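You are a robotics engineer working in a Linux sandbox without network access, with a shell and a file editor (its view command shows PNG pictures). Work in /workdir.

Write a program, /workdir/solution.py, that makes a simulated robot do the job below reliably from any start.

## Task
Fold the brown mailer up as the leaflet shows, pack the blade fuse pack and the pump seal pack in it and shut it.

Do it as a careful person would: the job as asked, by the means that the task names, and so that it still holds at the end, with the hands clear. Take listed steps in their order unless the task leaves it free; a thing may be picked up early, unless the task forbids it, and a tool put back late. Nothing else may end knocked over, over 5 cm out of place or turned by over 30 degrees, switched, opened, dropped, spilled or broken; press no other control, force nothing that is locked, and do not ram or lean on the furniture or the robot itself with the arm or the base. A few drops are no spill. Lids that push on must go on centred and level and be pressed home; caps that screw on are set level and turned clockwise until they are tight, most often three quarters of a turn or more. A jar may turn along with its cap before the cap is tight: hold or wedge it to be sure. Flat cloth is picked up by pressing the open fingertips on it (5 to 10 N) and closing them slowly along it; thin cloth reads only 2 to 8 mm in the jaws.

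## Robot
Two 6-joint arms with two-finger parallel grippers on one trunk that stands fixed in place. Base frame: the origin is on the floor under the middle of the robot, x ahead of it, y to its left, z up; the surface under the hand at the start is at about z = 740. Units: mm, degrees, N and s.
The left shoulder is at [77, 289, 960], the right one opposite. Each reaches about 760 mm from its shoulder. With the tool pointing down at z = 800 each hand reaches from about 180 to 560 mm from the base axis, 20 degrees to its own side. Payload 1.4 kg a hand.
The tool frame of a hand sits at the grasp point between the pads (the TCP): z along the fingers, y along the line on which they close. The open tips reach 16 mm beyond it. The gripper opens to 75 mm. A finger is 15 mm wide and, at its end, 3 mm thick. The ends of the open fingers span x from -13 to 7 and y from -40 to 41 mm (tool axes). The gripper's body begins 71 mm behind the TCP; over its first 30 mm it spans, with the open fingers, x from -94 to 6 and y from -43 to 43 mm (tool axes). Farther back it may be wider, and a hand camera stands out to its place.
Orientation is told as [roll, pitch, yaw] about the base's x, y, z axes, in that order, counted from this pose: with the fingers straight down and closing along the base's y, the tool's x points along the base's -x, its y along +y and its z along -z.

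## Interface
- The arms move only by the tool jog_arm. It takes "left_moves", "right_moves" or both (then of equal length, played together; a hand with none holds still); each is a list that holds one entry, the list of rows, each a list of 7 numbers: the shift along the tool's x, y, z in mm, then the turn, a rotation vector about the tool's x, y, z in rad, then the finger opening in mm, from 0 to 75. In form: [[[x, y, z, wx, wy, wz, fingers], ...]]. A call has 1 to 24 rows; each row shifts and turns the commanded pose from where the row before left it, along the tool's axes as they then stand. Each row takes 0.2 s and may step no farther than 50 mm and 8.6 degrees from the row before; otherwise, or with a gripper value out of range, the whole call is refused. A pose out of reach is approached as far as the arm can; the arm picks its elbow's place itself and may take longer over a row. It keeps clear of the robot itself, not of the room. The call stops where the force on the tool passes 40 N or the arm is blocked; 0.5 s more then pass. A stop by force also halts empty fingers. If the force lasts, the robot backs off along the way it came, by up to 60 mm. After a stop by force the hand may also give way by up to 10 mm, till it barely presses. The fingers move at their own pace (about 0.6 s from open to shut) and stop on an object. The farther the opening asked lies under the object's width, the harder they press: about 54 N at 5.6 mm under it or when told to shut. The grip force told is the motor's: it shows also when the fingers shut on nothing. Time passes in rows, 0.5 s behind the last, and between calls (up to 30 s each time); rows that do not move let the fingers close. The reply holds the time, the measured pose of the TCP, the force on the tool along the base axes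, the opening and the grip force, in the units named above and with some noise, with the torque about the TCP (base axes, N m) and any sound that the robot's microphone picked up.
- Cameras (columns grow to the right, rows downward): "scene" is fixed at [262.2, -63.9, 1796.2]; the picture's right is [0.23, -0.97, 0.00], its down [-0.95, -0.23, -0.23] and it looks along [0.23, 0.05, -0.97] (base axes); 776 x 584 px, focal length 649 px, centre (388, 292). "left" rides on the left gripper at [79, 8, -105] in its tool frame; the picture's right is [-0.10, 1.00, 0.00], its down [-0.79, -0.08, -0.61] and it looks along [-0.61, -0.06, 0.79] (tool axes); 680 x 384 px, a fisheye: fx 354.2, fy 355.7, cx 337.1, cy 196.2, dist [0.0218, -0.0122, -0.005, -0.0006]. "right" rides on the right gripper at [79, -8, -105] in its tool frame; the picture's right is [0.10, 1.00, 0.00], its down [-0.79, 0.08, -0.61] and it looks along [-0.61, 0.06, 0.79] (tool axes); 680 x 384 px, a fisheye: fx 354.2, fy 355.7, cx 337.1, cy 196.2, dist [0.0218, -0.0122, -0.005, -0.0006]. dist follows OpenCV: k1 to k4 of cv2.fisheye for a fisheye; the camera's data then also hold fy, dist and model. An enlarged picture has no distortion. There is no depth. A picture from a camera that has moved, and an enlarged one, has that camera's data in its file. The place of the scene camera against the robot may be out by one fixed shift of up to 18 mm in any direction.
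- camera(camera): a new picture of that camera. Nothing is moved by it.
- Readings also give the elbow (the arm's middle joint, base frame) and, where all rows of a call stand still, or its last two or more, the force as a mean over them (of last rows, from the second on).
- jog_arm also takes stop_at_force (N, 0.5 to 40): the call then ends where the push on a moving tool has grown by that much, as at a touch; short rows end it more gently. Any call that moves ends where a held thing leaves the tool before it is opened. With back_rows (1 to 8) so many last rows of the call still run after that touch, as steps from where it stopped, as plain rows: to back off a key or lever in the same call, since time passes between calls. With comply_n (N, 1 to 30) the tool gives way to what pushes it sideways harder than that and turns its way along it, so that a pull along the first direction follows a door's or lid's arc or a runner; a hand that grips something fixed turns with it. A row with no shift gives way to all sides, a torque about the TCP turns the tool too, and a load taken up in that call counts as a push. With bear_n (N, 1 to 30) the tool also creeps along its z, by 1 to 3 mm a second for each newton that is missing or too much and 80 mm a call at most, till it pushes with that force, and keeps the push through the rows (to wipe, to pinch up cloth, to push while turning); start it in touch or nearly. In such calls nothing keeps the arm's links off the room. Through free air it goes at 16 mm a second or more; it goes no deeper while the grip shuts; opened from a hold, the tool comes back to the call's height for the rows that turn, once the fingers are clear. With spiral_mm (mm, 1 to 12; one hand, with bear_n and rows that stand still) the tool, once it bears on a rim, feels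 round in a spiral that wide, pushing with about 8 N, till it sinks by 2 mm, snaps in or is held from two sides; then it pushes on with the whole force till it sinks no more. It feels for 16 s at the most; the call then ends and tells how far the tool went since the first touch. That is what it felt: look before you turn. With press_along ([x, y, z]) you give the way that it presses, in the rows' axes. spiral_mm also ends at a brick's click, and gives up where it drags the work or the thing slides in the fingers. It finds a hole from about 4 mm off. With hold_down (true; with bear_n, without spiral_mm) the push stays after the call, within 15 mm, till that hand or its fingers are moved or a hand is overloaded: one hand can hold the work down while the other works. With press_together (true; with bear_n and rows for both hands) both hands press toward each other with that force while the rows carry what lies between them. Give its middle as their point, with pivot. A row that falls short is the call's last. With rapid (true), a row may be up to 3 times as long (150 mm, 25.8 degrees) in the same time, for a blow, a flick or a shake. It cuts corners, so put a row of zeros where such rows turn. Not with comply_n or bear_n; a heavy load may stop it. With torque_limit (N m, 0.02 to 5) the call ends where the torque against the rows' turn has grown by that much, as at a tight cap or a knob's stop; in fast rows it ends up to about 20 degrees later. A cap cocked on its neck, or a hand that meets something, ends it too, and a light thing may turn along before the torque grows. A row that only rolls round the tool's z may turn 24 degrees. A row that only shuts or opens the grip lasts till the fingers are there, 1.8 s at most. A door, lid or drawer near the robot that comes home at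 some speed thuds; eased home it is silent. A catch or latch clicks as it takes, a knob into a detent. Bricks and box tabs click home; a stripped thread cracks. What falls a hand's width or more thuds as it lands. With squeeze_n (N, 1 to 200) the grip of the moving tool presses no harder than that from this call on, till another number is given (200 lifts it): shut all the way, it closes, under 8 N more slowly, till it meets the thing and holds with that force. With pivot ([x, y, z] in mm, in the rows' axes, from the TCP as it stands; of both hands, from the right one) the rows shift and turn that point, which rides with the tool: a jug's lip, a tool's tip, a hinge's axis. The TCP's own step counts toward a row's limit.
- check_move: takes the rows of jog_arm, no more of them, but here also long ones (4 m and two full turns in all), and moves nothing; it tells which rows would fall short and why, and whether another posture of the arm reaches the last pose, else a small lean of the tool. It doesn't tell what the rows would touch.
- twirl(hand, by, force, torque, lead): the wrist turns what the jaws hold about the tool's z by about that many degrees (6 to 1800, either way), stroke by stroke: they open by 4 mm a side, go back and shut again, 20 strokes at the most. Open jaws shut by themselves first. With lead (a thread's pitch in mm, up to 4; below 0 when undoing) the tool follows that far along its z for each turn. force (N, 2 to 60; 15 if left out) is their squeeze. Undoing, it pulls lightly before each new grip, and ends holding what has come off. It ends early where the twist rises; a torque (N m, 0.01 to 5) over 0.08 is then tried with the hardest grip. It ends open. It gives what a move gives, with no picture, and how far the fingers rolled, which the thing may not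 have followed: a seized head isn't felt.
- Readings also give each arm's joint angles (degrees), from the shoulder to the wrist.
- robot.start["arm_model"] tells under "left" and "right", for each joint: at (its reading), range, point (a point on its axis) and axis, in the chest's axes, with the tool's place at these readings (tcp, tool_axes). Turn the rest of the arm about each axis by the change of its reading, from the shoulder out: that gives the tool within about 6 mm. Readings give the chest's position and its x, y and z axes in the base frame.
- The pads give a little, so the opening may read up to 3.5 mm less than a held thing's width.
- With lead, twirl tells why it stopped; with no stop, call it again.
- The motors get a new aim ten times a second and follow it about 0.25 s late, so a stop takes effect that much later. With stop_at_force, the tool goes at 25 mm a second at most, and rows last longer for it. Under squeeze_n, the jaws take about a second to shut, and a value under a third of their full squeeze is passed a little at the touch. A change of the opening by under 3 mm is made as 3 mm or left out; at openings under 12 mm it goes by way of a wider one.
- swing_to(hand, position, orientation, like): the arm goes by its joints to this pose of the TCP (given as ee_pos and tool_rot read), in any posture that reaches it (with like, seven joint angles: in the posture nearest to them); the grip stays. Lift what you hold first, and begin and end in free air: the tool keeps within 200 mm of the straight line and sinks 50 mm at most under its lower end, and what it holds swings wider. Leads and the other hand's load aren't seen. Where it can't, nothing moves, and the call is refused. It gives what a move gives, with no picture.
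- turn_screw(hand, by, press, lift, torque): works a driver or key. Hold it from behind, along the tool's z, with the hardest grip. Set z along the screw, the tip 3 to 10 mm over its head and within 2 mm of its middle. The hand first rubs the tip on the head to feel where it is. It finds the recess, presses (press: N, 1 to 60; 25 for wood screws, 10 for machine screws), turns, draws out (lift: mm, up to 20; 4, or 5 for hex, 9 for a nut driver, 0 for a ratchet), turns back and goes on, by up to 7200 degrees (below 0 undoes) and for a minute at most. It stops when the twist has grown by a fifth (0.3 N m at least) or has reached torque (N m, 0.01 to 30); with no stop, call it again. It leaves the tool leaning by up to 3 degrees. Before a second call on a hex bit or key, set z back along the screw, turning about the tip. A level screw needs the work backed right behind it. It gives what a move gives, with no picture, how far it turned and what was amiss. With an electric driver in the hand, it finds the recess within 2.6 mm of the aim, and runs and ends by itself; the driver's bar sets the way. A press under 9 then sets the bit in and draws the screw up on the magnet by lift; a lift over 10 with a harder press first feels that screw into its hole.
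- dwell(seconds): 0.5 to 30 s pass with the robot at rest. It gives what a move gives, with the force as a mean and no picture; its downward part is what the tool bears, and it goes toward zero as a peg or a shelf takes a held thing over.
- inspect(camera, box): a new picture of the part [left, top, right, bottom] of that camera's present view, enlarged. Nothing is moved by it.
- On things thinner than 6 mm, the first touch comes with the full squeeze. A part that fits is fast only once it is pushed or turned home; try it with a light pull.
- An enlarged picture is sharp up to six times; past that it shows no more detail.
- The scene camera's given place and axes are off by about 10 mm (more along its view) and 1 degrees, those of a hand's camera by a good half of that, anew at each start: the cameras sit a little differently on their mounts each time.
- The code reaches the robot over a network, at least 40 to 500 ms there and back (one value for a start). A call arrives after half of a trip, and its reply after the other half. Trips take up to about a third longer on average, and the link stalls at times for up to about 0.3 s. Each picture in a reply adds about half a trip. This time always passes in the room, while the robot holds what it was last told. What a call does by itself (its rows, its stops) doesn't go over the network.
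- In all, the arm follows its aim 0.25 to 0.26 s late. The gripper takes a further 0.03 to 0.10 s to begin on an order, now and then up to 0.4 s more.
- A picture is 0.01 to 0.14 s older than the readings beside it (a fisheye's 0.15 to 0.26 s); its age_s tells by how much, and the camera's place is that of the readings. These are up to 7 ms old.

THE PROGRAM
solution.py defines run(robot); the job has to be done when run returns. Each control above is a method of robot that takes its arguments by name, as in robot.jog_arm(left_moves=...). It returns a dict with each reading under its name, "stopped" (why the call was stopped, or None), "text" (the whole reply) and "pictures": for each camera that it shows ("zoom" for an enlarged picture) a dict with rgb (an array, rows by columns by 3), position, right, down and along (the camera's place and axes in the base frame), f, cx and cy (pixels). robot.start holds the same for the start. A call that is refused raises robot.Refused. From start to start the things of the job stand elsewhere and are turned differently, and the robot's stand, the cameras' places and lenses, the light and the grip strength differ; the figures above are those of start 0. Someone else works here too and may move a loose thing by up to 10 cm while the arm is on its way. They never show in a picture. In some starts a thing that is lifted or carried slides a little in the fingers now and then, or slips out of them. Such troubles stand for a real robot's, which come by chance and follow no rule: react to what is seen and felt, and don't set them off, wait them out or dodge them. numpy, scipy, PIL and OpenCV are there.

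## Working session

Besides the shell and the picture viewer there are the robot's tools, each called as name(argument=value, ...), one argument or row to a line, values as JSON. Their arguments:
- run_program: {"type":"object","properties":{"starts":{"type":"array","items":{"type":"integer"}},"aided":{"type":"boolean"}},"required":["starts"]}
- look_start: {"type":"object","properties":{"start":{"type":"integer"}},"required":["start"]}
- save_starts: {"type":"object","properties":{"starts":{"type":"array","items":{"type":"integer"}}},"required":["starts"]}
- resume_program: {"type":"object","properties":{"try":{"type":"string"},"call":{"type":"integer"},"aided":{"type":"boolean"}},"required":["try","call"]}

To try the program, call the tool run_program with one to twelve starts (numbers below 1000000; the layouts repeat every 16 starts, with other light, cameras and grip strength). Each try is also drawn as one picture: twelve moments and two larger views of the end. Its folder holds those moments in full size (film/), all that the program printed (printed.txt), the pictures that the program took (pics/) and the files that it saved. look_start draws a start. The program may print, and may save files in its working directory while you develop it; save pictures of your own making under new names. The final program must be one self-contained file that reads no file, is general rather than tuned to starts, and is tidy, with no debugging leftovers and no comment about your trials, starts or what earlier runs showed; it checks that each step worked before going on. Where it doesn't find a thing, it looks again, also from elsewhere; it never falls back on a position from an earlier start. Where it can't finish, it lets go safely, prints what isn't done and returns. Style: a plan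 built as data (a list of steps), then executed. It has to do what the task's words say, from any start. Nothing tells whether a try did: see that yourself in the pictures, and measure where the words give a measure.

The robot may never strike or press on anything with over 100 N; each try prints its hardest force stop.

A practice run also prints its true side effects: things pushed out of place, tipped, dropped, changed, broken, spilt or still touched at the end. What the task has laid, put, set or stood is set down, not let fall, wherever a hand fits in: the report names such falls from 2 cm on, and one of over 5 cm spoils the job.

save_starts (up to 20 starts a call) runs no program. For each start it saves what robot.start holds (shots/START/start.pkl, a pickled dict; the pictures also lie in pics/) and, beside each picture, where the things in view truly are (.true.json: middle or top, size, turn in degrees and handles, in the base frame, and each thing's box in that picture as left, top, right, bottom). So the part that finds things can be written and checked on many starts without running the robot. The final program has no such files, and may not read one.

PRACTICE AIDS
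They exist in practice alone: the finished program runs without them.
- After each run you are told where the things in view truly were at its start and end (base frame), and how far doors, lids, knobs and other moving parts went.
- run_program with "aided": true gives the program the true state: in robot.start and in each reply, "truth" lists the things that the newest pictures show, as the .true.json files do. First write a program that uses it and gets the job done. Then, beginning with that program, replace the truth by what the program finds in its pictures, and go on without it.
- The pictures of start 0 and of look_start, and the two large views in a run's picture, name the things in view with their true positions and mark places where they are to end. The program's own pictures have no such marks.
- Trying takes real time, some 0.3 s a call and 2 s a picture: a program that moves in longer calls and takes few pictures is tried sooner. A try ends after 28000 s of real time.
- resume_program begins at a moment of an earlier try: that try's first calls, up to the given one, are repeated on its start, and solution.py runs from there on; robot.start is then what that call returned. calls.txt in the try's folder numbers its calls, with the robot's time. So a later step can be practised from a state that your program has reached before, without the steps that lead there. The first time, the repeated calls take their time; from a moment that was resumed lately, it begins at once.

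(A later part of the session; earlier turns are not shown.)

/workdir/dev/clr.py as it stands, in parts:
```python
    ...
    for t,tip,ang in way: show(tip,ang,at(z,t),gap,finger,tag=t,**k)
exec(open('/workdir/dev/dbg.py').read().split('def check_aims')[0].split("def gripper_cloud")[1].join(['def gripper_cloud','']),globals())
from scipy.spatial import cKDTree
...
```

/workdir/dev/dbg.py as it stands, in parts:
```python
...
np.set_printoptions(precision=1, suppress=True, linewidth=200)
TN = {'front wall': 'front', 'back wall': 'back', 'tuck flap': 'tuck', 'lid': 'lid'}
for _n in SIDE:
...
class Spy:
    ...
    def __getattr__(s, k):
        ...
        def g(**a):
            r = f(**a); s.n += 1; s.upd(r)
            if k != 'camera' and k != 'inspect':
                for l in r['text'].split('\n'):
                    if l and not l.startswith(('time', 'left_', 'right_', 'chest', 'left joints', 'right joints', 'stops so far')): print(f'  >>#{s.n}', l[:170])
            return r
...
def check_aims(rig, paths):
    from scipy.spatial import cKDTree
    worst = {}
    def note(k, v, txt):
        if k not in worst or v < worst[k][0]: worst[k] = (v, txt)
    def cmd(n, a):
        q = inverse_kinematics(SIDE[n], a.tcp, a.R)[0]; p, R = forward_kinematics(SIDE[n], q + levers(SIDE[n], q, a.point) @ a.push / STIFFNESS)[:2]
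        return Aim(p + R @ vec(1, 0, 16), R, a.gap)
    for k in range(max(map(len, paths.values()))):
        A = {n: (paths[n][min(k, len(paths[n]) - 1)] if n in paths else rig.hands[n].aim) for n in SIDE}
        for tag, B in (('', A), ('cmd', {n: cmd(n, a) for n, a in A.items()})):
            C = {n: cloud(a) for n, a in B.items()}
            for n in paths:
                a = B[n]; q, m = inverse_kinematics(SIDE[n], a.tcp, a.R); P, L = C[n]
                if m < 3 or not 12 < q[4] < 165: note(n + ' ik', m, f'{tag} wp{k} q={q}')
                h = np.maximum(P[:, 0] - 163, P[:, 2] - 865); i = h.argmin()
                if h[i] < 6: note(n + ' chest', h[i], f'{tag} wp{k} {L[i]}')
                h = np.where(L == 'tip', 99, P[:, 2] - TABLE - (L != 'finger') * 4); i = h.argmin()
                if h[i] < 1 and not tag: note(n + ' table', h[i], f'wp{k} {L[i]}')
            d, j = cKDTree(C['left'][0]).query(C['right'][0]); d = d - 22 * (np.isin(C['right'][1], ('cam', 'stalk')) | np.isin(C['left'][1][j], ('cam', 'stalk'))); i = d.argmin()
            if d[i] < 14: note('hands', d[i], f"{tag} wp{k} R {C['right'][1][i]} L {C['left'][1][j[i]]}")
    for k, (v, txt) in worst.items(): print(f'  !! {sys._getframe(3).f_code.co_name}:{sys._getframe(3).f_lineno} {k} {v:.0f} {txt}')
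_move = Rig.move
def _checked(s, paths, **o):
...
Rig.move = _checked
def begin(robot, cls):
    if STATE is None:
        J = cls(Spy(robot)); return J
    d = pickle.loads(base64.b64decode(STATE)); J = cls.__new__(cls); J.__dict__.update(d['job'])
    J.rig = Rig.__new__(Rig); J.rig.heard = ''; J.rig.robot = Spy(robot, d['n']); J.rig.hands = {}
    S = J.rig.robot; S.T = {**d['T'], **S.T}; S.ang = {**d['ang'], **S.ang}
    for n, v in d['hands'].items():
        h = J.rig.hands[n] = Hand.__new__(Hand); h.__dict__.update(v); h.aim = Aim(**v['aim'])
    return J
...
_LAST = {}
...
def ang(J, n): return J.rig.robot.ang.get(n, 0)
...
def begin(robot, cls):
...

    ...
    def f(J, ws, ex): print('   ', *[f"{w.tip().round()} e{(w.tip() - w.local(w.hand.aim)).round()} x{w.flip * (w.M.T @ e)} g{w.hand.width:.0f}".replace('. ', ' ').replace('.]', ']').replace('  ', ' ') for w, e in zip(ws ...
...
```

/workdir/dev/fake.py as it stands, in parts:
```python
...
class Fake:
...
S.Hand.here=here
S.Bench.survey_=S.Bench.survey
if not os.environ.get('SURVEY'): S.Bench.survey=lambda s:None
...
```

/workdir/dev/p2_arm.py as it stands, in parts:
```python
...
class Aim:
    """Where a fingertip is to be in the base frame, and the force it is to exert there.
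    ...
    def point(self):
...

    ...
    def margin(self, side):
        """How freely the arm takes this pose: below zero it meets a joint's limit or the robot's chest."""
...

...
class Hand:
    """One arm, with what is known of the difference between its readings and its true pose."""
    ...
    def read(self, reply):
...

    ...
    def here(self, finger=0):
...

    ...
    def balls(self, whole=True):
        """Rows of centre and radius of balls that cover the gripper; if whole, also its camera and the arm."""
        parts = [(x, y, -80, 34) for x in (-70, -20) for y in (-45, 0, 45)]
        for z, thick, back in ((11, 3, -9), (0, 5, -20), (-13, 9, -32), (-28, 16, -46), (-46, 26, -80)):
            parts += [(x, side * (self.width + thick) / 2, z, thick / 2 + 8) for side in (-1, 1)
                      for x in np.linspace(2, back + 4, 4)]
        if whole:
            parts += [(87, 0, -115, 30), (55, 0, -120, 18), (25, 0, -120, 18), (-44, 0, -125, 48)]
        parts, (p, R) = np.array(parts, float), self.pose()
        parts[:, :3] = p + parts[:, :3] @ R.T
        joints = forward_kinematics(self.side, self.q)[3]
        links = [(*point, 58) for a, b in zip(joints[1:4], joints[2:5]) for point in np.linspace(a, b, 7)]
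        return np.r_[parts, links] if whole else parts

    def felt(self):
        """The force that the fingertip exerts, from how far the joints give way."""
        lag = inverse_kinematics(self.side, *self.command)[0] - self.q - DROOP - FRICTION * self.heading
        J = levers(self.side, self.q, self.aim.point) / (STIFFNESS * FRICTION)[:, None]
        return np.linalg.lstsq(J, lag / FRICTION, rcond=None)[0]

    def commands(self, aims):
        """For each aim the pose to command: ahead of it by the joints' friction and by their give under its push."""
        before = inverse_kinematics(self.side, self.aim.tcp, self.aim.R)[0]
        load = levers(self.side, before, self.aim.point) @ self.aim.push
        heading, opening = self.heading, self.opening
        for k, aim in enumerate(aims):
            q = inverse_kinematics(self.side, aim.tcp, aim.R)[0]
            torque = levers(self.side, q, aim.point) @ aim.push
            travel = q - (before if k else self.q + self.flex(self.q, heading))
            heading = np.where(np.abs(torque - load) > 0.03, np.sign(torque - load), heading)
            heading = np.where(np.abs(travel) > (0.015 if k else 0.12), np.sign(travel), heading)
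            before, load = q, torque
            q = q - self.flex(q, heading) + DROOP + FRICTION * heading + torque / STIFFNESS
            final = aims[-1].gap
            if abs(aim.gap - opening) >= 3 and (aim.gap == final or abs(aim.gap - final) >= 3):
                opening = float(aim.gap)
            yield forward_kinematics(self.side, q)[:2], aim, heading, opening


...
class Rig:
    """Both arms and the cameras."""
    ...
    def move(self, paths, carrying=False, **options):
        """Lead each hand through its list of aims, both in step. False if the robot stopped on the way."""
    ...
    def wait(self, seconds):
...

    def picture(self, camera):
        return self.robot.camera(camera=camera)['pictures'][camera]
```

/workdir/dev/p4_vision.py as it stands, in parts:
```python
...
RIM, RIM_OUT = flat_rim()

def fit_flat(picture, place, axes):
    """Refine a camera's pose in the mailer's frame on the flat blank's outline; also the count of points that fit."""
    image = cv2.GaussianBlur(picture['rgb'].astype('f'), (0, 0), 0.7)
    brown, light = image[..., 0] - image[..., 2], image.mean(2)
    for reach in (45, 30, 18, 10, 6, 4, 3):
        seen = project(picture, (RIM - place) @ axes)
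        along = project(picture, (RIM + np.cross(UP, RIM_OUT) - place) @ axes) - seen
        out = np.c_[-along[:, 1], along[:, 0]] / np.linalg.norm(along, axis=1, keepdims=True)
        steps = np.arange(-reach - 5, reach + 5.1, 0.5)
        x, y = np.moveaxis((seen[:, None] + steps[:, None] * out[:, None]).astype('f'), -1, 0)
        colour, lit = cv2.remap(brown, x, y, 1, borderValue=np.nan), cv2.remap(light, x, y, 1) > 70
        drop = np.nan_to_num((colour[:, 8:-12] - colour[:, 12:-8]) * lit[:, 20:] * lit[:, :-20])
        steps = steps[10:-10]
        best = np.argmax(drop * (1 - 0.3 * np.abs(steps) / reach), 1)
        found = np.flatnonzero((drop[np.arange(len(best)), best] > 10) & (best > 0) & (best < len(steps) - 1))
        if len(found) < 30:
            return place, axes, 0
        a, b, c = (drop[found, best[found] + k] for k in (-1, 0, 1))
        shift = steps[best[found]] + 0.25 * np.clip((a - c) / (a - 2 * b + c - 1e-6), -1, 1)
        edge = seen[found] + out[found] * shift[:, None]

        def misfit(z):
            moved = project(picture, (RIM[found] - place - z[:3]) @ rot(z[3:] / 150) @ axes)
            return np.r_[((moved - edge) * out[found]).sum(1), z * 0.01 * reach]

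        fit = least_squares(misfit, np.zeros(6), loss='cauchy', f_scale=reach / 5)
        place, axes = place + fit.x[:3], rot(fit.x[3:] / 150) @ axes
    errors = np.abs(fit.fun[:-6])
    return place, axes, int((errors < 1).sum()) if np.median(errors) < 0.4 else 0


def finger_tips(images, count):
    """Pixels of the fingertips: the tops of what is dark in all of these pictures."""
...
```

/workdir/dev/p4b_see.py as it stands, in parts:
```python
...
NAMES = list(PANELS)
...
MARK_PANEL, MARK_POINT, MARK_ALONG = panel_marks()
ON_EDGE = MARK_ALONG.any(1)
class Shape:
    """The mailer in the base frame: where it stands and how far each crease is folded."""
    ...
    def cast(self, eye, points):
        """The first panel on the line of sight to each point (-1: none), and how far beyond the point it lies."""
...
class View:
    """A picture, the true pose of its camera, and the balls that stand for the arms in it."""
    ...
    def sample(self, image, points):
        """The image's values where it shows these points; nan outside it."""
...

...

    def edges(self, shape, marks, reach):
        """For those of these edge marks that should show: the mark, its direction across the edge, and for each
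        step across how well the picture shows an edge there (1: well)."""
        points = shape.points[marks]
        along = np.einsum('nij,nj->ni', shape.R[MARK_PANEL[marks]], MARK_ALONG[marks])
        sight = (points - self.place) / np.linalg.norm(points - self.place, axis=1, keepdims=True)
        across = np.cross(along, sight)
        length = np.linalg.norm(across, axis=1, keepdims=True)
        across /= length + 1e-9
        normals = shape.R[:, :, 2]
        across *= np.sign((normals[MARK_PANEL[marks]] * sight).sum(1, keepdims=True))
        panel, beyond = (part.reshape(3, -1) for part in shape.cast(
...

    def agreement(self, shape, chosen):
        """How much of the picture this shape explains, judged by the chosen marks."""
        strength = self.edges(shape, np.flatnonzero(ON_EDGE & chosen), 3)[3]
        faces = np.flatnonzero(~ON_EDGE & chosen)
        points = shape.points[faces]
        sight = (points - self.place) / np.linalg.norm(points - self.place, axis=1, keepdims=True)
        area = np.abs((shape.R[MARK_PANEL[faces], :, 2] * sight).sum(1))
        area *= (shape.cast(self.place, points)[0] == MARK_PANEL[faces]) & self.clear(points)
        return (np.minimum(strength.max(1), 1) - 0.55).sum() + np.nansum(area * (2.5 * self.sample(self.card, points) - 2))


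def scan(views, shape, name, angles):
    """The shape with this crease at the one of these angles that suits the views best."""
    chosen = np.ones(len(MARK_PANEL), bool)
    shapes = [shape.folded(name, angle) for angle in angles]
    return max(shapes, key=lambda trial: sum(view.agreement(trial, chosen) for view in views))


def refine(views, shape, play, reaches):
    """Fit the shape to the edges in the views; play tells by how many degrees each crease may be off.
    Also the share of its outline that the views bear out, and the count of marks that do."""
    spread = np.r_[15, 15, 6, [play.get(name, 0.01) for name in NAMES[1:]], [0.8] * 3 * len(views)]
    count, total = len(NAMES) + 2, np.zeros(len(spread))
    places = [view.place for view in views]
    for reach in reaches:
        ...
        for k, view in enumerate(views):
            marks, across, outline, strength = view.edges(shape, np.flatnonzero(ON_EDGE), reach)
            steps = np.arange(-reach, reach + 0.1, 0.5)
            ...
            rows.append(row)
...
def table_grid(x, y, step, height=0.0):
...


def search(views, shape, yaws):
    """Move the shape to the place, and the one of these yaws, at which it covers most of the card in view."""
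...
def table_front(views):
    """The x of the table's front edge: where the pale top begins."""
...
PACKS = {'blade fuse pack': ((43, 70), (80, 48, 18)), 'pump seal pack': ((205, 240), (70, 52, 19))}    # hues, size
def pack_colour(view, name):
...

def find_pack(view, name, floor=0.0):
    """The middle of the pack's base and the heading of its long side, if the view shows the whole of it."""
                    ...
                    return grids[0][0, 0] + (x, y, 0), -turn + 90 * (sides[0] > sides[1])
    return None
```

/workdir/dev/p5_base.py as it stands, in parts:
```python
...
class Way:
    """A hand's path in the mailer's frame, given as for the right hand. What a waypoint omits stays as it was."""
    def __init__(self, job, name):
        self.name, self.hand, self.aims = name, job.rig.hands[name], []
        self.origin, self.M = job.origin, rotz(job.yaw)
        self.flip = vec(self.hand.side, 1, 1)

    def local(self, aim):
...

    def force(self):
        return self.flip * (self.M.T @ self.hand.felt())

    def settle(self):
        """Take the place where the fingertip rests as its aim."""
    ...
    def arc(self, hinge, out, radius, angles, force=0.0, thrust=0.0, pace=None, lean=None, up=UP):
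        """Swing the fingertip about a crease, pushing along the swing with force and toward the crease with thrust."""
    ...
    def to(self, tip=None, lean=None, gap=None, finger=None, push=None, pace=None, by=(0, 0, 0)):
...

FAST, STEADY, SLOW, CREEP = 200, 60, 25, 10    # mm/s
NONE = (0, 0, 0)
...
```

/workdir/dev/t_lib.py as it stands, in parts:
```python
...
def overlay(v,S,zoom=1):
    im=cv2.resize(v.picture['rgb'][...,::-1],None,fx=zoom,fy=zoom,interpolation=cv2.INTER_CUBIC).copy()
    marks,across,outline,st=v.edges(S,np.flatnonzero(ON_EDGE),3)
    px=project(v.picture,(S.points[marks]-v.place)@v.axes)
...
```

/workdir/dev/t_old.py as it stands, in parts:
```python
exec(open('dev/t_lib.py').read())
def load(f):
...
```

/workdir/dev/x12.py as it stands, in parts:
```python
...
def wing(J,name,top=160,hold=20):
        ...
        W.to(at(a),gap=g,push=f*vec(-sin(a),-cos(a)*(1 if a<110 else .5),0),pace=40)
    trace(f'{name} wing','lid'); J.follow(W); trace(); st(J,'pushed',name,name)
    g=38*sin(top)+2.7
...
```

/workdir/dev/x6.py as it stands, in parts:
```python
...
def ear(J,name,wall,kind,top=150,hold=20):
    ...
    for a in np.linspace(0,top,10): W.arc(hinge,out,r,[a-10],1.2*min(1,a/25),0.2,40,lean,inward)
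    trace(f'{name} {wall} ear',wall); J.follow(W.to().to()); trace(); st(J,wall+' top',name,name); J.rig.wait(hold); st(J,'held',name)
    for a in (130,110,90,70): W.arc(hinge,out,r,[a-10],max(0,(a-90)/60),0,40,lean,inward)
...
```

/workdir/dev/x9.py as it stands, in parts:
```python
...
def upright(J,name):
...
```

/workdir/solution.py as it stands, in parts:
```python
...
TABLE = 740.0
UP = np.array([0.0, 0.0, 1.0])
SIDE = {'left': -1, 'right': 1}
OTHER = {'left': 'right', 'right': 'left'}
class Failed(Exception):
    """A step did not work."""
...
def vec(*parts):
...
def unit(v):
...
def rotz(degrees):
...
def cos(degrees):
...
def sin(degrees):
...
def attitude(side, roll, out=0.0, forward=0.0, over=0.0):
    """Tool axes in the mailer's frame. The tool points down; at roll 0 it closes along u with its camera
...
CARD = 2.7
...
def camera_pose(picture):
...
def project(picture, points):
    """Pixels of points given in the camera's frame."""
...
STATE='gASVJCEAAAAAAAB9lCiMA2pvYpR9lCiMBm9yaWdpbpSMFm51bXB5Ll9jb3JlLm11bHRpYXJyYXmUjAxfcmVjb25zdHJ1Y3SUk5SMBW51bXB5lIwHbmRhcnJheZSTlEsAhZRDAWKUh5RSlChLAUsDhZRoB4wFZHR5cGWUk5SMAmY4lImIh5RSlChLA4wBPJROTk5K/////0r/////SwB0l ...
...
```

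View /tmp/m.png

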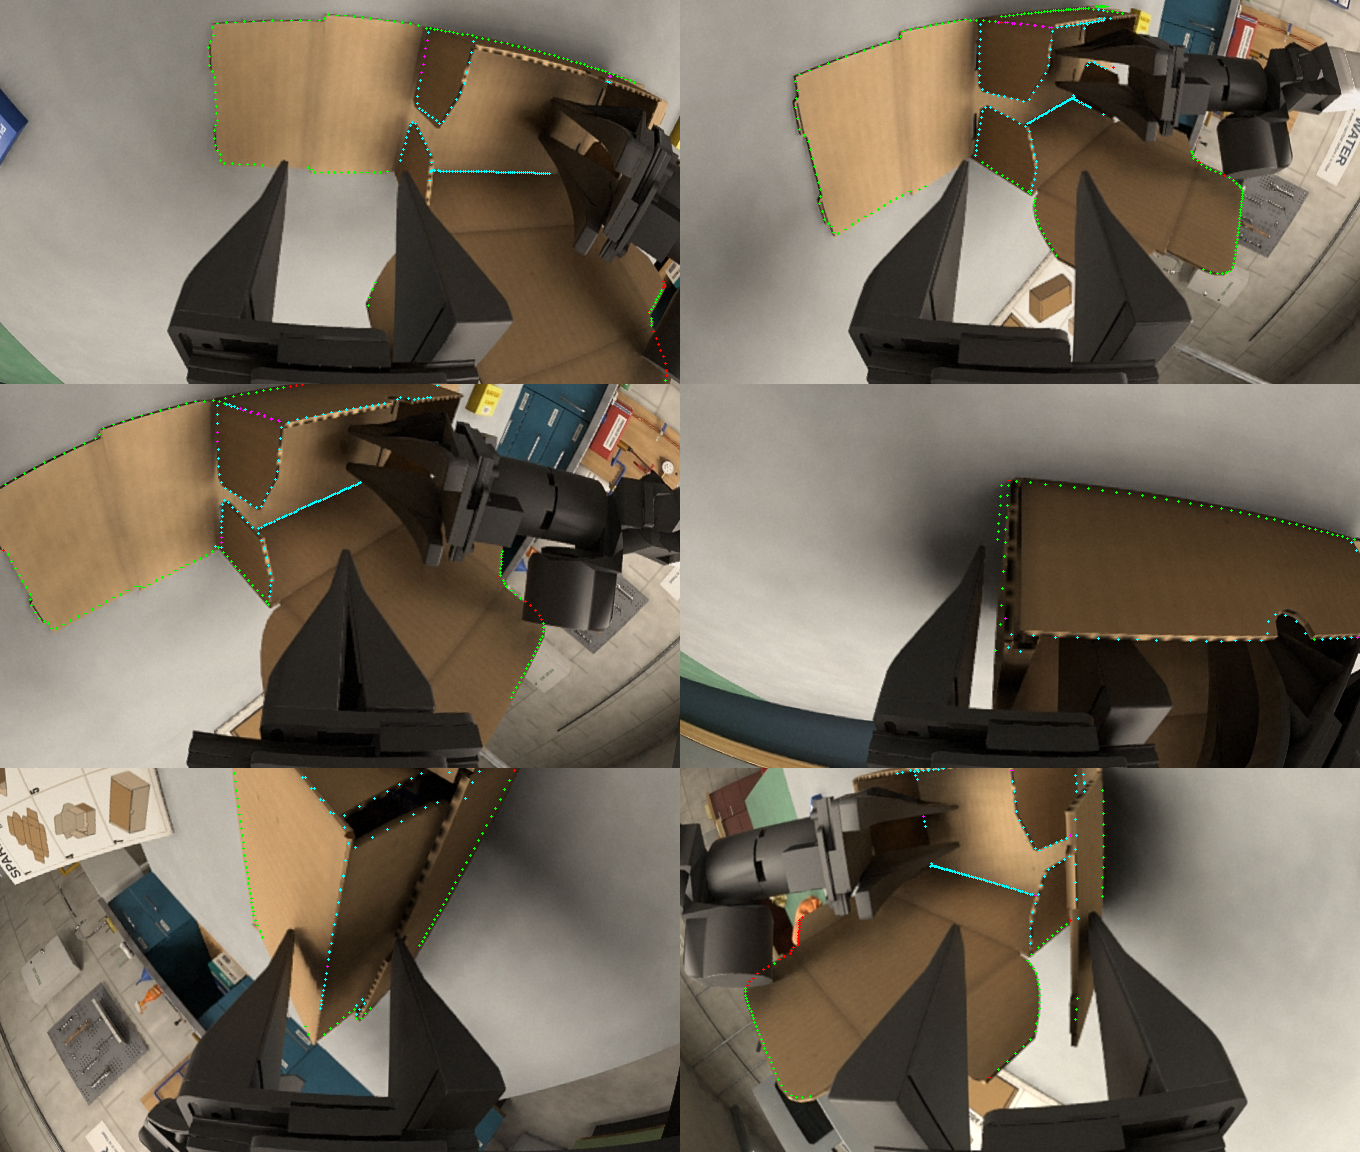

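```bash
cd /workdir; mkdir -p dev/old1; cp dev/p*.py dev/dbg.py dev/xs.py dev/mk.sh dev/fake.py dev/old1/; mv dev/x[0-9]*.py dev/old1/
python3 - <<'E'
s=open('dev/p5_base.py').read()
s=s[:s.index('FAST, STEADY')]
s=s.replace("self.origin, self.M = job.origin, rotz(job.yaw)","self.origin, self.M = job.shape.origin, rotz(job.shape.yaw)")
s=s.replace('''    def force(self):
        return self.flip * (self.M.T @ self.hand.felt())

''','')
s+='''FAST, STEADY, GENTLE, SLOW, CREEP = 200, 60, 40, 25, 10    # mm/s
NONE = (0, 0, 0)
RIGHT, BACK = vec(1, 0, 0), vec(0, 1, 0)
WATCH = (195, -30, 135), (75, 40, 0)    # fingertip and lean from which a free hand looks at the mailer
SURVEY = (    # fingertip, lean and opening for the views that calibrate an arm
    ((60, -20, 110), (0, 0, 0), 75), ((30, 10, 70), (-78, 11, 0), 75), ((130, 60, 70), (-25, 42, 8), 75),
    ((150, -10, 60), (78, 45, 0), 0), ((100, -60, 60), (62, 20, 26), 0), ((70, 60, 80), (0, 9, 38), 0),
    ((30, 20, 60), (125, 35, 5), 0), ((60, 40, 90), (22, 11, -11), 75))
HOLDS = {    # fingertip, lean, opening and height of approach for holding the mailer still
    'back wall': ((45, 102, 0), (90, 35, -12), 0, 50),
    'side flap': ((180, 0, 0), (90, 43, 0), 64, 50),
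    'floor': ((25, 8, 0), (90, 35, 9), 32, 105),
    'front wall': ((52, -56.5, 47), (90, 50, 0), 36, 45),
}


class Bench:
    """The hands, what is known of the mailer, and the looks and moves that many steps share."""

    def __init__(self, robot):
        self.rig = Rig(robot)
        self.shape = Shape(vec(400, 0, TABLE), -90, dict.fromkeys(NAMES[1:], 0.0))
        self.scene = np.zeros(3), np.eye(3)    # shift and turn that correct the scene camera's given pose
        self.holder = self.held = None

    def way(self, name):
        return Way(self, name)

    def run(self, *ways, **options):
        paths = {way.name: way.aims for way in ways}
        for way in ways:
            way.aims = []
        return self.rig.move(paths, **options)

    def follow(self, way, limit=2.0):
        """Go waypoint by waypoint, adding to the push what it takes to keep the fingertip on its path."""
        extra, path, way.aims = np.zeros(3), way.aims, []
        for aim in path:
            aim.push = aim.push + extra
            if not self.rig.move({way.name: [aim]}):
                return False
            short = aim.tip - way.hand.here(aim.finger).tip
            extra = extra + 0.09 * short
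            extra *= limit / max(limit, np.linalg.norm(extra))
            if short[2] < -18:
                return False
        return True

    def park(self, *names):
        paths = {}
        for name in names:
            hand = self.rig.hands[name]
            above = vec(*hand.aim.tip[:2], max(hand.aim.tip[2], TABLE + 150))
            paths[name] = [Aim(above, hand.aim.R, hand.aim.gap, hand.aim.finger, pace=FAST),
                           Aim((280, -430 * hand.side, TABLE + 185), rotz(-90 - 25 * hand.side) @ attitude(hand.side, 0),
                               hand.aim.gap, pace=FAST)]
        self.rig.move(paths)

    def view(self, camera, enlarged=False):
        hands = self.rig.hands
        balls = np.concatenate([hand.balls(name != camera) for name, hand in hands.items()])
        if camera != 'scene':
            return View(self.rig.picture(camera), *hands[camera].camera(), balls)
        box, whole = None, self.rig.robot.start['pictures']['scene']
        if enlarged:
            place, axes = camera_pose(whole)
            pixels = project(whole, (self.shape.points - place - self.scene[0]) @ self.scene[1] @ axes)
            size = whole['rgb'].shape[1::-1]
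            box = [int(v) for v in np.r_[np.maximum(pixels.min(0) - 35, 0), np.minimum(pixels.max(0) + 35, size)]]
        picture = self.rig.picture(camera, box)
        place, axes = camera_pose(picture)
        return View(picture, place + self.scene[0], self.scene[1] @ axes, balls)

    def measure(self, cameras, expected):
        """Fit the mailer to new pictures; expected gives the likely angles of the creases just worked on."""
        views = [self.view(camera, True) for camera in cameras]
        shape = Shape(self.shape.origin, self.shape.yaw, {**self.shape.angles, **expected})
        play = {name: 1.5 + 4.5 * (name in expected or abs(angle) > 15) for name, angle in shape.angles.items()}
        for searching in (False, True):
            if searching:
                wide = [self.view('scene') if camera == 'scene' else view for camera, view in zip(cameras, views)]
                shape = search(wide, shape, shape.yaw + np.arange(-48, 49, 4))
            fit = refine(views, shape, play, (14, 8, 4))[0]
            for name in expected:
                fit = scan(views, fit, name, np.arange(-6, 135, 5))
            fit, share, count = refine(views, fit, play, (6, 4, 3))
            if share > 0.6 and count > 60:
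                self.shape = fit
                return True
        return False

    def see(self, expected=None):
        """Bring the free hands to where they have the mailer in view, and measure it."""
        free = [name for name in SIDE if name != self.holder]
        for shift in (NONE, (30, -10, 45), (70, 30, 30)):
            ways = [self.way(name).to(*WATCH, 0, 0, NONE, FAST, shift).to().to() for name in free]
            ways = [way for way in ways if np.linalg.norm(way.aims[0].tip - way.hand.aim.tip) > 15]
            if ways:
                self.run(*ways)
            if self.measure(['scene'] + free, expected or {}):
                return
        raise Failed('the mailer does not look as it should')

    def find_blank(self):
        """Search the table for the flat blank, with the scene camera and the hands' cameras."""
        self.park(*SIDE)
        views = [self.view(camera) for camera in ('scene', *SIDE)]
        self.shape = search(views[:1], self.shape, np.arange(-180, 180, 4))
        if views[0].agreement(self.shape) < 0 and not self.rig.hands['left'].calibrated:
            self.shape = search(views, self.shape, np.arange(-180, 180, 4))

    def survey(self):
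        """Look at the flat blank from many sides with each hand, and calibrate the arms and the scene camera on it."""
        self.find_blank()
        origin, M = self.shape.origin, rotz(self.shape.yaw)
        scene = self.view('scene', True)
        scene_fit = fit_flat(scene, origin, M)
        views, tips = {}, {}
        for name, hand in self.rig.hands.items():
            views[name], images = [], {0: [], 75: []}
            for tip, lean, gap in SURVEY:
                aim = Aim(origin + rotz(-90) @ (vec(hand.side, 1, 1) * tip), rotz(-90) @ attitude(hand.side, *lean), gap)
                aims = [Aim(aim.tip + (dx, -hand.side * dy, 0), aim.R, gap, pace=FAST)
                        for dx, dy in ((0, 0), (30, 0), (-30, 0), (0, 50), (60, 0), (-50, 50), (60, 60), (100, 30))]
                aims = [aim for aim in aims if aim.margin(hand.side) > 7]
                if aims:
                    self.rig.move({name: aims[:1] * 4})
                    view = self.view(name)
                    images[gap].append(view.picture['rgb'])
                    fit = fit_flat(view, origin, M)
                    if fit:
                        views[name].append((hand.q, hand.heading, *fit))
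            self.park(name)
            if len(views[name]) < 5 or not all(images.values()):
                return False
            tips[name] = view.picture, np.r_[finger_tips(images[75], 2), finger_tips(images[0], 1)]
        origin, yaw, error = calibrate(list(self.rig.hands.values()), views, tips, origin, self.shape.yaw)
        self.shape = Shape(origin, yaw, self.shape.angles)
        if scene_fit:
            place, axes = camera_pose(scene.picture)
            self.scene = origin + rotz(yaw) @ scene_fit[0] - place, rotz(yaw) @ scene_fit[1] @ axes.T
        return error < 1.5 and self.measure(['scene', *SIDE], {})

    def press(self, way, spot, lean, gap, height, force=24):
        """Set the fingertips down on the card and bear on it."""
        way.to(spot, lean, gap, 0, NONE, FAST, UP * height).to(spot, pace=STEADY, by=UP * 10).to(spot, pace=SLOW)
        self.run(way)
        self.run(way.to(way.tip() - UP * 2, push=-UP * force))

    def release(self, way, height=60):
        way.to(way.tip(), push=-UP * 2).to(by=UP * 8, push=NONE, pace=SLOW).to(by=UP * (height - 8), pace=FAST)
        self.run(way)

    def hold(self, name, part):
        """Hold the mailer still by this part with this hand, and see where it then stands."""
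        spot, lean, gap, height = HOLDS[part]
        for _ in range(3):
            if (self.holder, self.held) == (name, part):
                if np.linalg.norm(self.way(name).tip(0) - spot) < 14:
                    return
            if self.holder:
                self.let_go()
                self.see()
            way = self.way(name)
            if part == 'front wall':
                way.to((170, -70, 130), lean, gap, 0, NONE, FAST).to(spot, by=(8, 0, height)).to(spot, pace=STEADY)
                self.run(way.to().to())
                self.rig.grip(name, 0, 40)
                self.run(way.to(way.tip(), push=-UP * 11))
            else:
                self.press(way, spot, lean, gap, height)
            self.holder, self.held = name, part
            self.see()
        raise Failed(f'the {name} hand gets no hold on the {part}')

    def let_go(self):
        """Take the holding hand off the mailer."""
        if not self.holder:
            return
        way, (_, _, gap, height) = self.way(self.holder), HOLDS[self.held]
        if self.held == 'front wall':
            self.run(way.to(way.tip(), push=NONE))
            self.rig.grip(way.name, gap)
            self.run(way.to(by=(8, 0, height), pace=STEADY).to((170, -70, 130), pace=FAST))
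        else:
            self.release(way, height)
        self.holder = self.held = None

    def catch(self, way, crease, edge, leans, gap, finger):
        """Draw the pad of an open finger against a flat edge and ease that edge up, twice, to get a good purchase.
        Gives the middle and the radius of the arc on which the fingertip can now lift it."""
        out = unit(edge - crease)
        for lean, height, angles in zip(leans, (50, 10), ((0, 1, 2.5, 6, 3), (0, 1.5))):
            way.to(edge + 6 * out + UP * height, lean, gap, finger, NONE, FAST).to(by=UP * (8 - height), pace=STEADY)
            self.run(way.to(by=UP * -9, pace=CREEP))
            table = way.tip()[2]
            for force in (3, 6):
                self.run(way.to(edge + UP * (table - 2), push=-force * out))
            radius = (way.settle().tip() - crease) @ out
            hinge = way.tip() - radius * out
            for angle in angles:
                self.run(way.arc(hinge, out, radius, [angle], 0.04 * angle, 3.3, 15))
            if height > 10:
                self.run(way.to(by=9 * out, push=NONE))
        return hinge, radius

    def drag(self, origin, yaw):
        """Slide the mailer to this pose under a fingertip of each hand."""
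        force, ways, start = 8, [self.way(name) for name in SIDE], self.shape
        across = rotz(-90 - (start.yaw + yaw) / 2) @ vec(112, 0, 0)
        for way in ways:
            way.to(way.flip * across * way.hand.side + UP * 90, None, 0, 0, NONE, FAST)
            way.aims[-1].R = rotz(-90) @ attitude(way.hand.side, 80, 28, 8)
            way.to(by=UP * -78, pace=STEADY).to(by=UP * -12, pace=SLOW)
        self.run(*ways)
        self.run(*[way.to(way.tip() - UP * 2, push=-UP * force) for way in ways])
        paths = {way.name: [way.hand.aim] for way in ways}
        for way in ways:
            spot, path = way.flip * way.tip() - UP * 2, paths[way.name]
            for t in np.linspace(0, 1, 7)[1:]:
                tip = start.origin + t * (origin - start.origin) + rotz(start.yaw + t * (yaw - start.yaw)) @ spot
                path.append(Aim(tip, path[0].R, 0, 0, force * (0.4 * unit(tip - path[-1].tip) - UP), STEADY))
        self.rig.move(paths)
        for _ in range(3):
            self.rig.move({name: [Aim(hand.aim.tip + (paths[name][-1].tip - hand.here().tip) * vec(1, 1, 0),
                                      hand.aim.R, 0, 0, hand.aim.push, SLOW)] for name, hand in self.rig.hands.items()})
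        self.shape = Shape(origin, yaw, start.angles)
        ways = [self.way(name) for name in SIDE]
        for way in ways:
            way.to(way.tip() - UP * 2, push=-UP * force).to(push=NONE).to(by=UP * 10, pace=SLOW).to(by=UP * 80, pace=FAST)
        self.run(*ways)
'''
open('dev/p5_base.py','w').write(s)

s=open('dev/p2_arm.py').read()
a=s.index('    def felt(self):'); b=s.index('    def commands')
s=s[:a]+s[b:]
s=s.replace('''    def picture(self, camera):
        return self.robot.camera(camera=camera)['pictures'][camera]
''','''    def picture(self, camera, box=None):
        if box:
            return self.robot.inspect(camera=camera, box=box)['pictures']['zoom']
        return self.robot.camera(camera=camera)['pictures'][camera]
''')
s=s.replace("(-44, 0, -125, 48)]","(-44, 0, -125, 48), (0, 0, -190, 55)]")
open('dev/p2_arm.py','w').write(s)

s=open('dev/p4_vision.py').read()
s=s.replace('''def fit_flat(picture, place, axes):
    """Refine a camera's pose in the mailer's frame on the flat blank's outline; also the count of points that fit."""
''','''def fit_flat(view, origin, M):
    """The camera's place and axes in the frame of the flat blank, fitted to its outline; None if that does not fit."""
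    picture, place, axes, clear = view.picture, M.T @ (view.place - origin), M.T @ view.axes, view.clear(origin + RIM @ M.T)
''')
s=s.replace("found = np.flatnonzero((drop[np.arange(len(best)), best] > 10) &","found = np.flatnonzero(clear & (drop[np.arange(len(best)), best] > 10) &")
s=s.replace("            return place, axes, 0\n","            return None\n")
s=s.replace("    return place, axes, int((errors < 1).sum()) if np.median(errors) < 0.4 else 0","    return (place, axes) if np.median(errors) < 0.45 and (errors < 1).sum() > 70 else None")
open('dev/p4_vision.py','w').write(s)

s=open('dev/p4b_see.py').read()
s=s.replace('''    def agreement(self, shape, chosen):
        """How much of the picture this shape explains, judged by the chosen marks."""
        strength = self.edges(shape, np.flatnonzero(ON_EDGE & chosen), 3)[3]
        faces = np.flatnonzero(~ON_EDGE & chosen)
''','''    def agreement(self, shape):
        """How much of the picture this shape explains."""
        strength, faces = self.edges(shape, 3)[3], np.flatnonzero(~ON_EDGE)
''')
s=s.replace('''    def edges(self, shape, marks, reach):
        """For those of these edge marks that should show: the mark, its direction across the edge, and for each
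        step across how well the picture shows an edge there (1: well)."""
''','''    def edges(self, shape, reach):
        """For each mark on an edge that should show: the mark, the direction across the edge, whether it is on the
        outline, and for each step across how well the picture shows an edge there (1: well)."""
        marks = np.flatnonzero(ON_EDGE)
''')
s=s.replace("view.edges(shape, np.flatnonzero(ON_EDGE), reach)","view.edges(shape, reach)").replace("    chosen = np.ones(len(MARK_PANEL), bool)\n","").replace("view.agreement(trial, chosen)","view.agreement(trial)")
open('dev/p4b_see.py','w').write(s)
s=open('dev/t_lib.py').read().replace("v.edges(S,np.flatnonzero(ON_EDGE),3)","v.edges(S,3)"); open('dev/t_lib.py','w').write(s)
s=open('dev/p5_base.py').read()
s=s.replace('''        if views[0].agreement(self.shape) < 0 and not self.rig.hands['left'].calibrated:
''','''        if views[0].clear(self.shape.points).mean() < 0.5:
''')
open('dev/p5_base.py','w').write(s)
E
cat > dev/p6_steps.py <<'E'


# ---------------------------------------------------------------- the steps

EAR_LEANS = {    # the tool's lean when an ear is at 0, 75 and 150 degrees
    'back': ((-35, 29, -17), (-58, 36, 4), (-62, 33, 30)),
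    'front': ((105, 33, 18), (115, 51, 4), (70, 51, -3)),
}
SET_TIME = 20     # s for which a crease is held overfolded, so that it springs back less
PACK_LEAN = 35    # degrees by which a hand leans away from the open lid while it puts a pack in
LID, TUCK = 109.6, 55.0


def along_flap(angle):
    """The direction of the lid or the tuck flap when it is turned this far forward from upright."""
    return vec(0, -sin(angle), cos(angle))


def on_tuck(u, lid, tuck, reach, face=1):
    """A point on the tuck flap's outer face (or, for face 0, inside the card), this far from its crease."""
    corner = vec(u, 56.5, 64.4) + LID * along_flap(lid)
    return corner + reach * along_flap(lid + tuck) + face * CARD / 2 * along_flap(lid + tuck - 90)


def on_lid(u, lid, reach):
    """A point on the lid's outer face, this far from the tuck flap's crease."""
    return on_tuck(u, lid, 0, -reach)


def tuck_push(lid, tuck, reach, tuck_moment, lid_moment):
    """The force on the tuck flap that puts these moments, in N mm, on its crease and on the lid's."""
    across = tuck_moment / reach
    along = (across * (reach + LID * cos(tuck)) - lid_moment) / (LID * sin(tuck))
    return -across * along_flap(lid + tuck - 90) - along * along_flap(lid + tuck)


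class Job(Bench):
    """What the steps of the plan do, and how they tell that they are done."""

    def __init__(self, robot):
        super().__init__(robot)
        self.surveyed, self.home, self.packs, self.clicked = None, None, {}, set()

    def angle(self, crease):
        return self.shape.angles[crease]

    def lid_lean(self):
        return self.angle('back') + self.angle('lid') - 90

    # ---- getting ready

    def is_calibrated(self):
        return self.surveyed is not None and np.linalg.norm(self.surveyed - self.shape.origin) < 45

    def calibrate(self):
        """Calibrate on the blank, and choose the place at which both hands can work on it."""
        if not self.survey():
            return
        self.surveyed = self.shape.origin
        if self.home is None:
            edge = table_front([self.view(camera) for camera in ('scene', *SIDE)])
            x = max(368, edge + 62)
            if -12 < x - 119.5 - edge < 18:
                x = edge + 119.5 + 18
            self.home = vec(x, 0, TABLE)

    def is_home(self):
        return np.abs((self.shape.origin - self.home) / (5, 10, 1)).max() < 1 and abs(self.shape.yaw + 90) < 3

    def go_home(self):
        far = np.linalg.norm(self.shape.origin - self.home) > 40
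        self.drag(self.home, self.shape.yaw + np.clip(-90 - self.shape.yaw, -35, 35) * (not far))
        self.see()

    # ---- the packs

    def locate(self, pack):
        """Search the table for a pack; the hand that is to take it."""
        for spot in (None, (280, 430), (330, 250), (260, 130)):
            if spot:
                self.rig.move({name: [Aim((spot[0], -spot[1] * side, TABLE + 200), rotz(-90) @ attitude(side, 0), 75,
                                          pace=FAST)] * 3 for name, side in SIDE.items()})
            for camera in ('scene', *SIDE):
                self.packs[pack] = find_pack(self.view(camera), pack)
                if self.packs[pack]:
                    return 'left' if self.packs[pack][0][1] > 0 else 'right'
        raise Failed(f'the {pack} is not to be seen')

    def grasp(self, side, middle, heading, lean):
        """The aim that takes a pack across its width."""
        return max((Aim(middle + UP * (3 + lean / 18), rotz(heading + turn) @ attitude(side, 0, 0, lean), 75)
                    for turn in (90, -90)), key=lambda aim: aim.margin(side))

    def pick(self, name, pack, lean):
        """Close in on the pack, looking at it on the way, grip it and lift it a little. False if it is not in hand."""
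        hand = self.rig.hands[name]
        aim = self.grasp(hand.side, *self.packs[pack], lean)
        self.rig.move({name: [Aim(aim.tip + UP * 130, aim.R, 75, pace=FAST)]})
        for distance in (80, 40, 40, 40):
            self.rig.move({name: [Aim(aim.tip - distance * aim.R[:, 2], aim.R, 75, pace=FAST)] * 3})
            before, self.packs[pack] = self.packs[pack], find_pack(self.view(name), pack)
            aim = self.packs[pack] and self.grasp(hand.side, *self.packs[pack], lean)
            if not aim or aim.margin(hand.side) < 3:
                return False
            if distance == 40 and np.linalg.norm(self.packs[pack][0] - before[0]) < 8:
                break
        self.rig.move({name: [Aim(aim.tip - 30 * aim.R[:, 2], aim.R, 75, pace=STEADY), Aim(aim.tip, aim.R, 75, pace=GENTLE)]})
        if abs(self.rig.grip(name, 0, 12) - PACKS[pack][1][1]) > 7:
            self.rig.grip(name, 75)
            return False
        return self.carry(name, pack, [Aim(aim.tip + UP * 16, aim.R, 0, pace=GENTLE)])

    def carry(self, name, pack, aims):
        """Move with the pack in hand; False, with the fingers open, if it has slipped out."""
        self.rig.move({name: aims}, carrying=True)
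        if self.rig.grip(name, 0, 12) > PACKS[pack][1][1] - 7:
            return True
        self.rig.grip(name, 75)
        return False

    def room_at(self, point):
        """How far a point on the table is from the blank on its way home, and from where the hands work on it."""
        shape, gaps = self.shape, [max(abs(point[1]) - 290, point[0] - self.home[0] - 70)]
        for t in np.linspace(0, 2, 15):
            origin = shape.origin + min(t, 1) * (self.home - shape.origin)
            rim = origin + RIM @ rotz(shape.yaw + max(t - 1, 0) * (-90 - shape.yaw)).T
            gaps.append(np.linalg.norm((rim - point)[:, :2], axis=1).min() - 10)
        return min(gaps)

    def is_aside(self, pack):
        self.locate(pack)
        return self.room_at(self.packs[pack][0]) > 52

    def put_aside(self, pack):
        """Set a pack down clear of the work, lying the way in which it is to be picked up later."""
        name = 'left' if self.packs[pack][0][1] > 0 else 'right'
        side = SIDE[name]
        spots = [vec(self.home[0] + dx, -side * y, TABLE + 3) for dx, y in ((95, 385), (20, 390), (140, 330), (-40, 380))]
        spot, R = max(spots, key=lambda spot: min(self.room_at(spot), 75)), rotz(-90) @ attitude(side, 0)
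        if self.pick(name, pack, 0) and self.carry(name, pack, [Aim(spot + UP * 14, R, 0, pace=100)]):
            self.rig.move({name: [Aim(spot - UP, R, 0, pace=SLOW)]})
            self.rig.grip(name, 75)
        self.park(name)

    def is_packed(self, pack):
        """Whether a camera sees the pack lying on the floor of the box."""
        M = rotz(self.shape.yaw)
        top = self.shape.origin + (table_grid((-88, 89), (-52, 53), 3, CARD + PACKS[pack][1][2]) - UP * TABLE) @ M.T
        for camera in ('scene', *SIDE):
            view = self.view(camera, True)
            shown = view.clear(top) & (self.shape.cast(view.place, top.reshape(-1, 3))[1] > 0).reshape(top.shape[:2])
            if (shown & (view.sample(pack_colour(view, pack), top) > 0.5)).sum() * 9 > 500:
                return True
        return False

    def pack(self, pack, u):
        """Lay a pack on the floor of the box, this far to the right of its middle."""
        self.let_go()
        name = self.locate(pack)
        if self.grasp(SIDE[name], *self.packs[pack], PACK_LEAN).margin(SIDE[name]) < 8:
            self.put_aside(pack)
        elif self.pick(name, pack, PACK_LEAN):
            way, u = self.way(name), u * SIDE[name]
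            way.to((max(way.tip()[0], 180), way.tip()[1], 22), pace=100).to((180, -4, 24), (0, 0, PACK_LEAN))
            way.to((175, -4, 92)).to((u, -4, 92))
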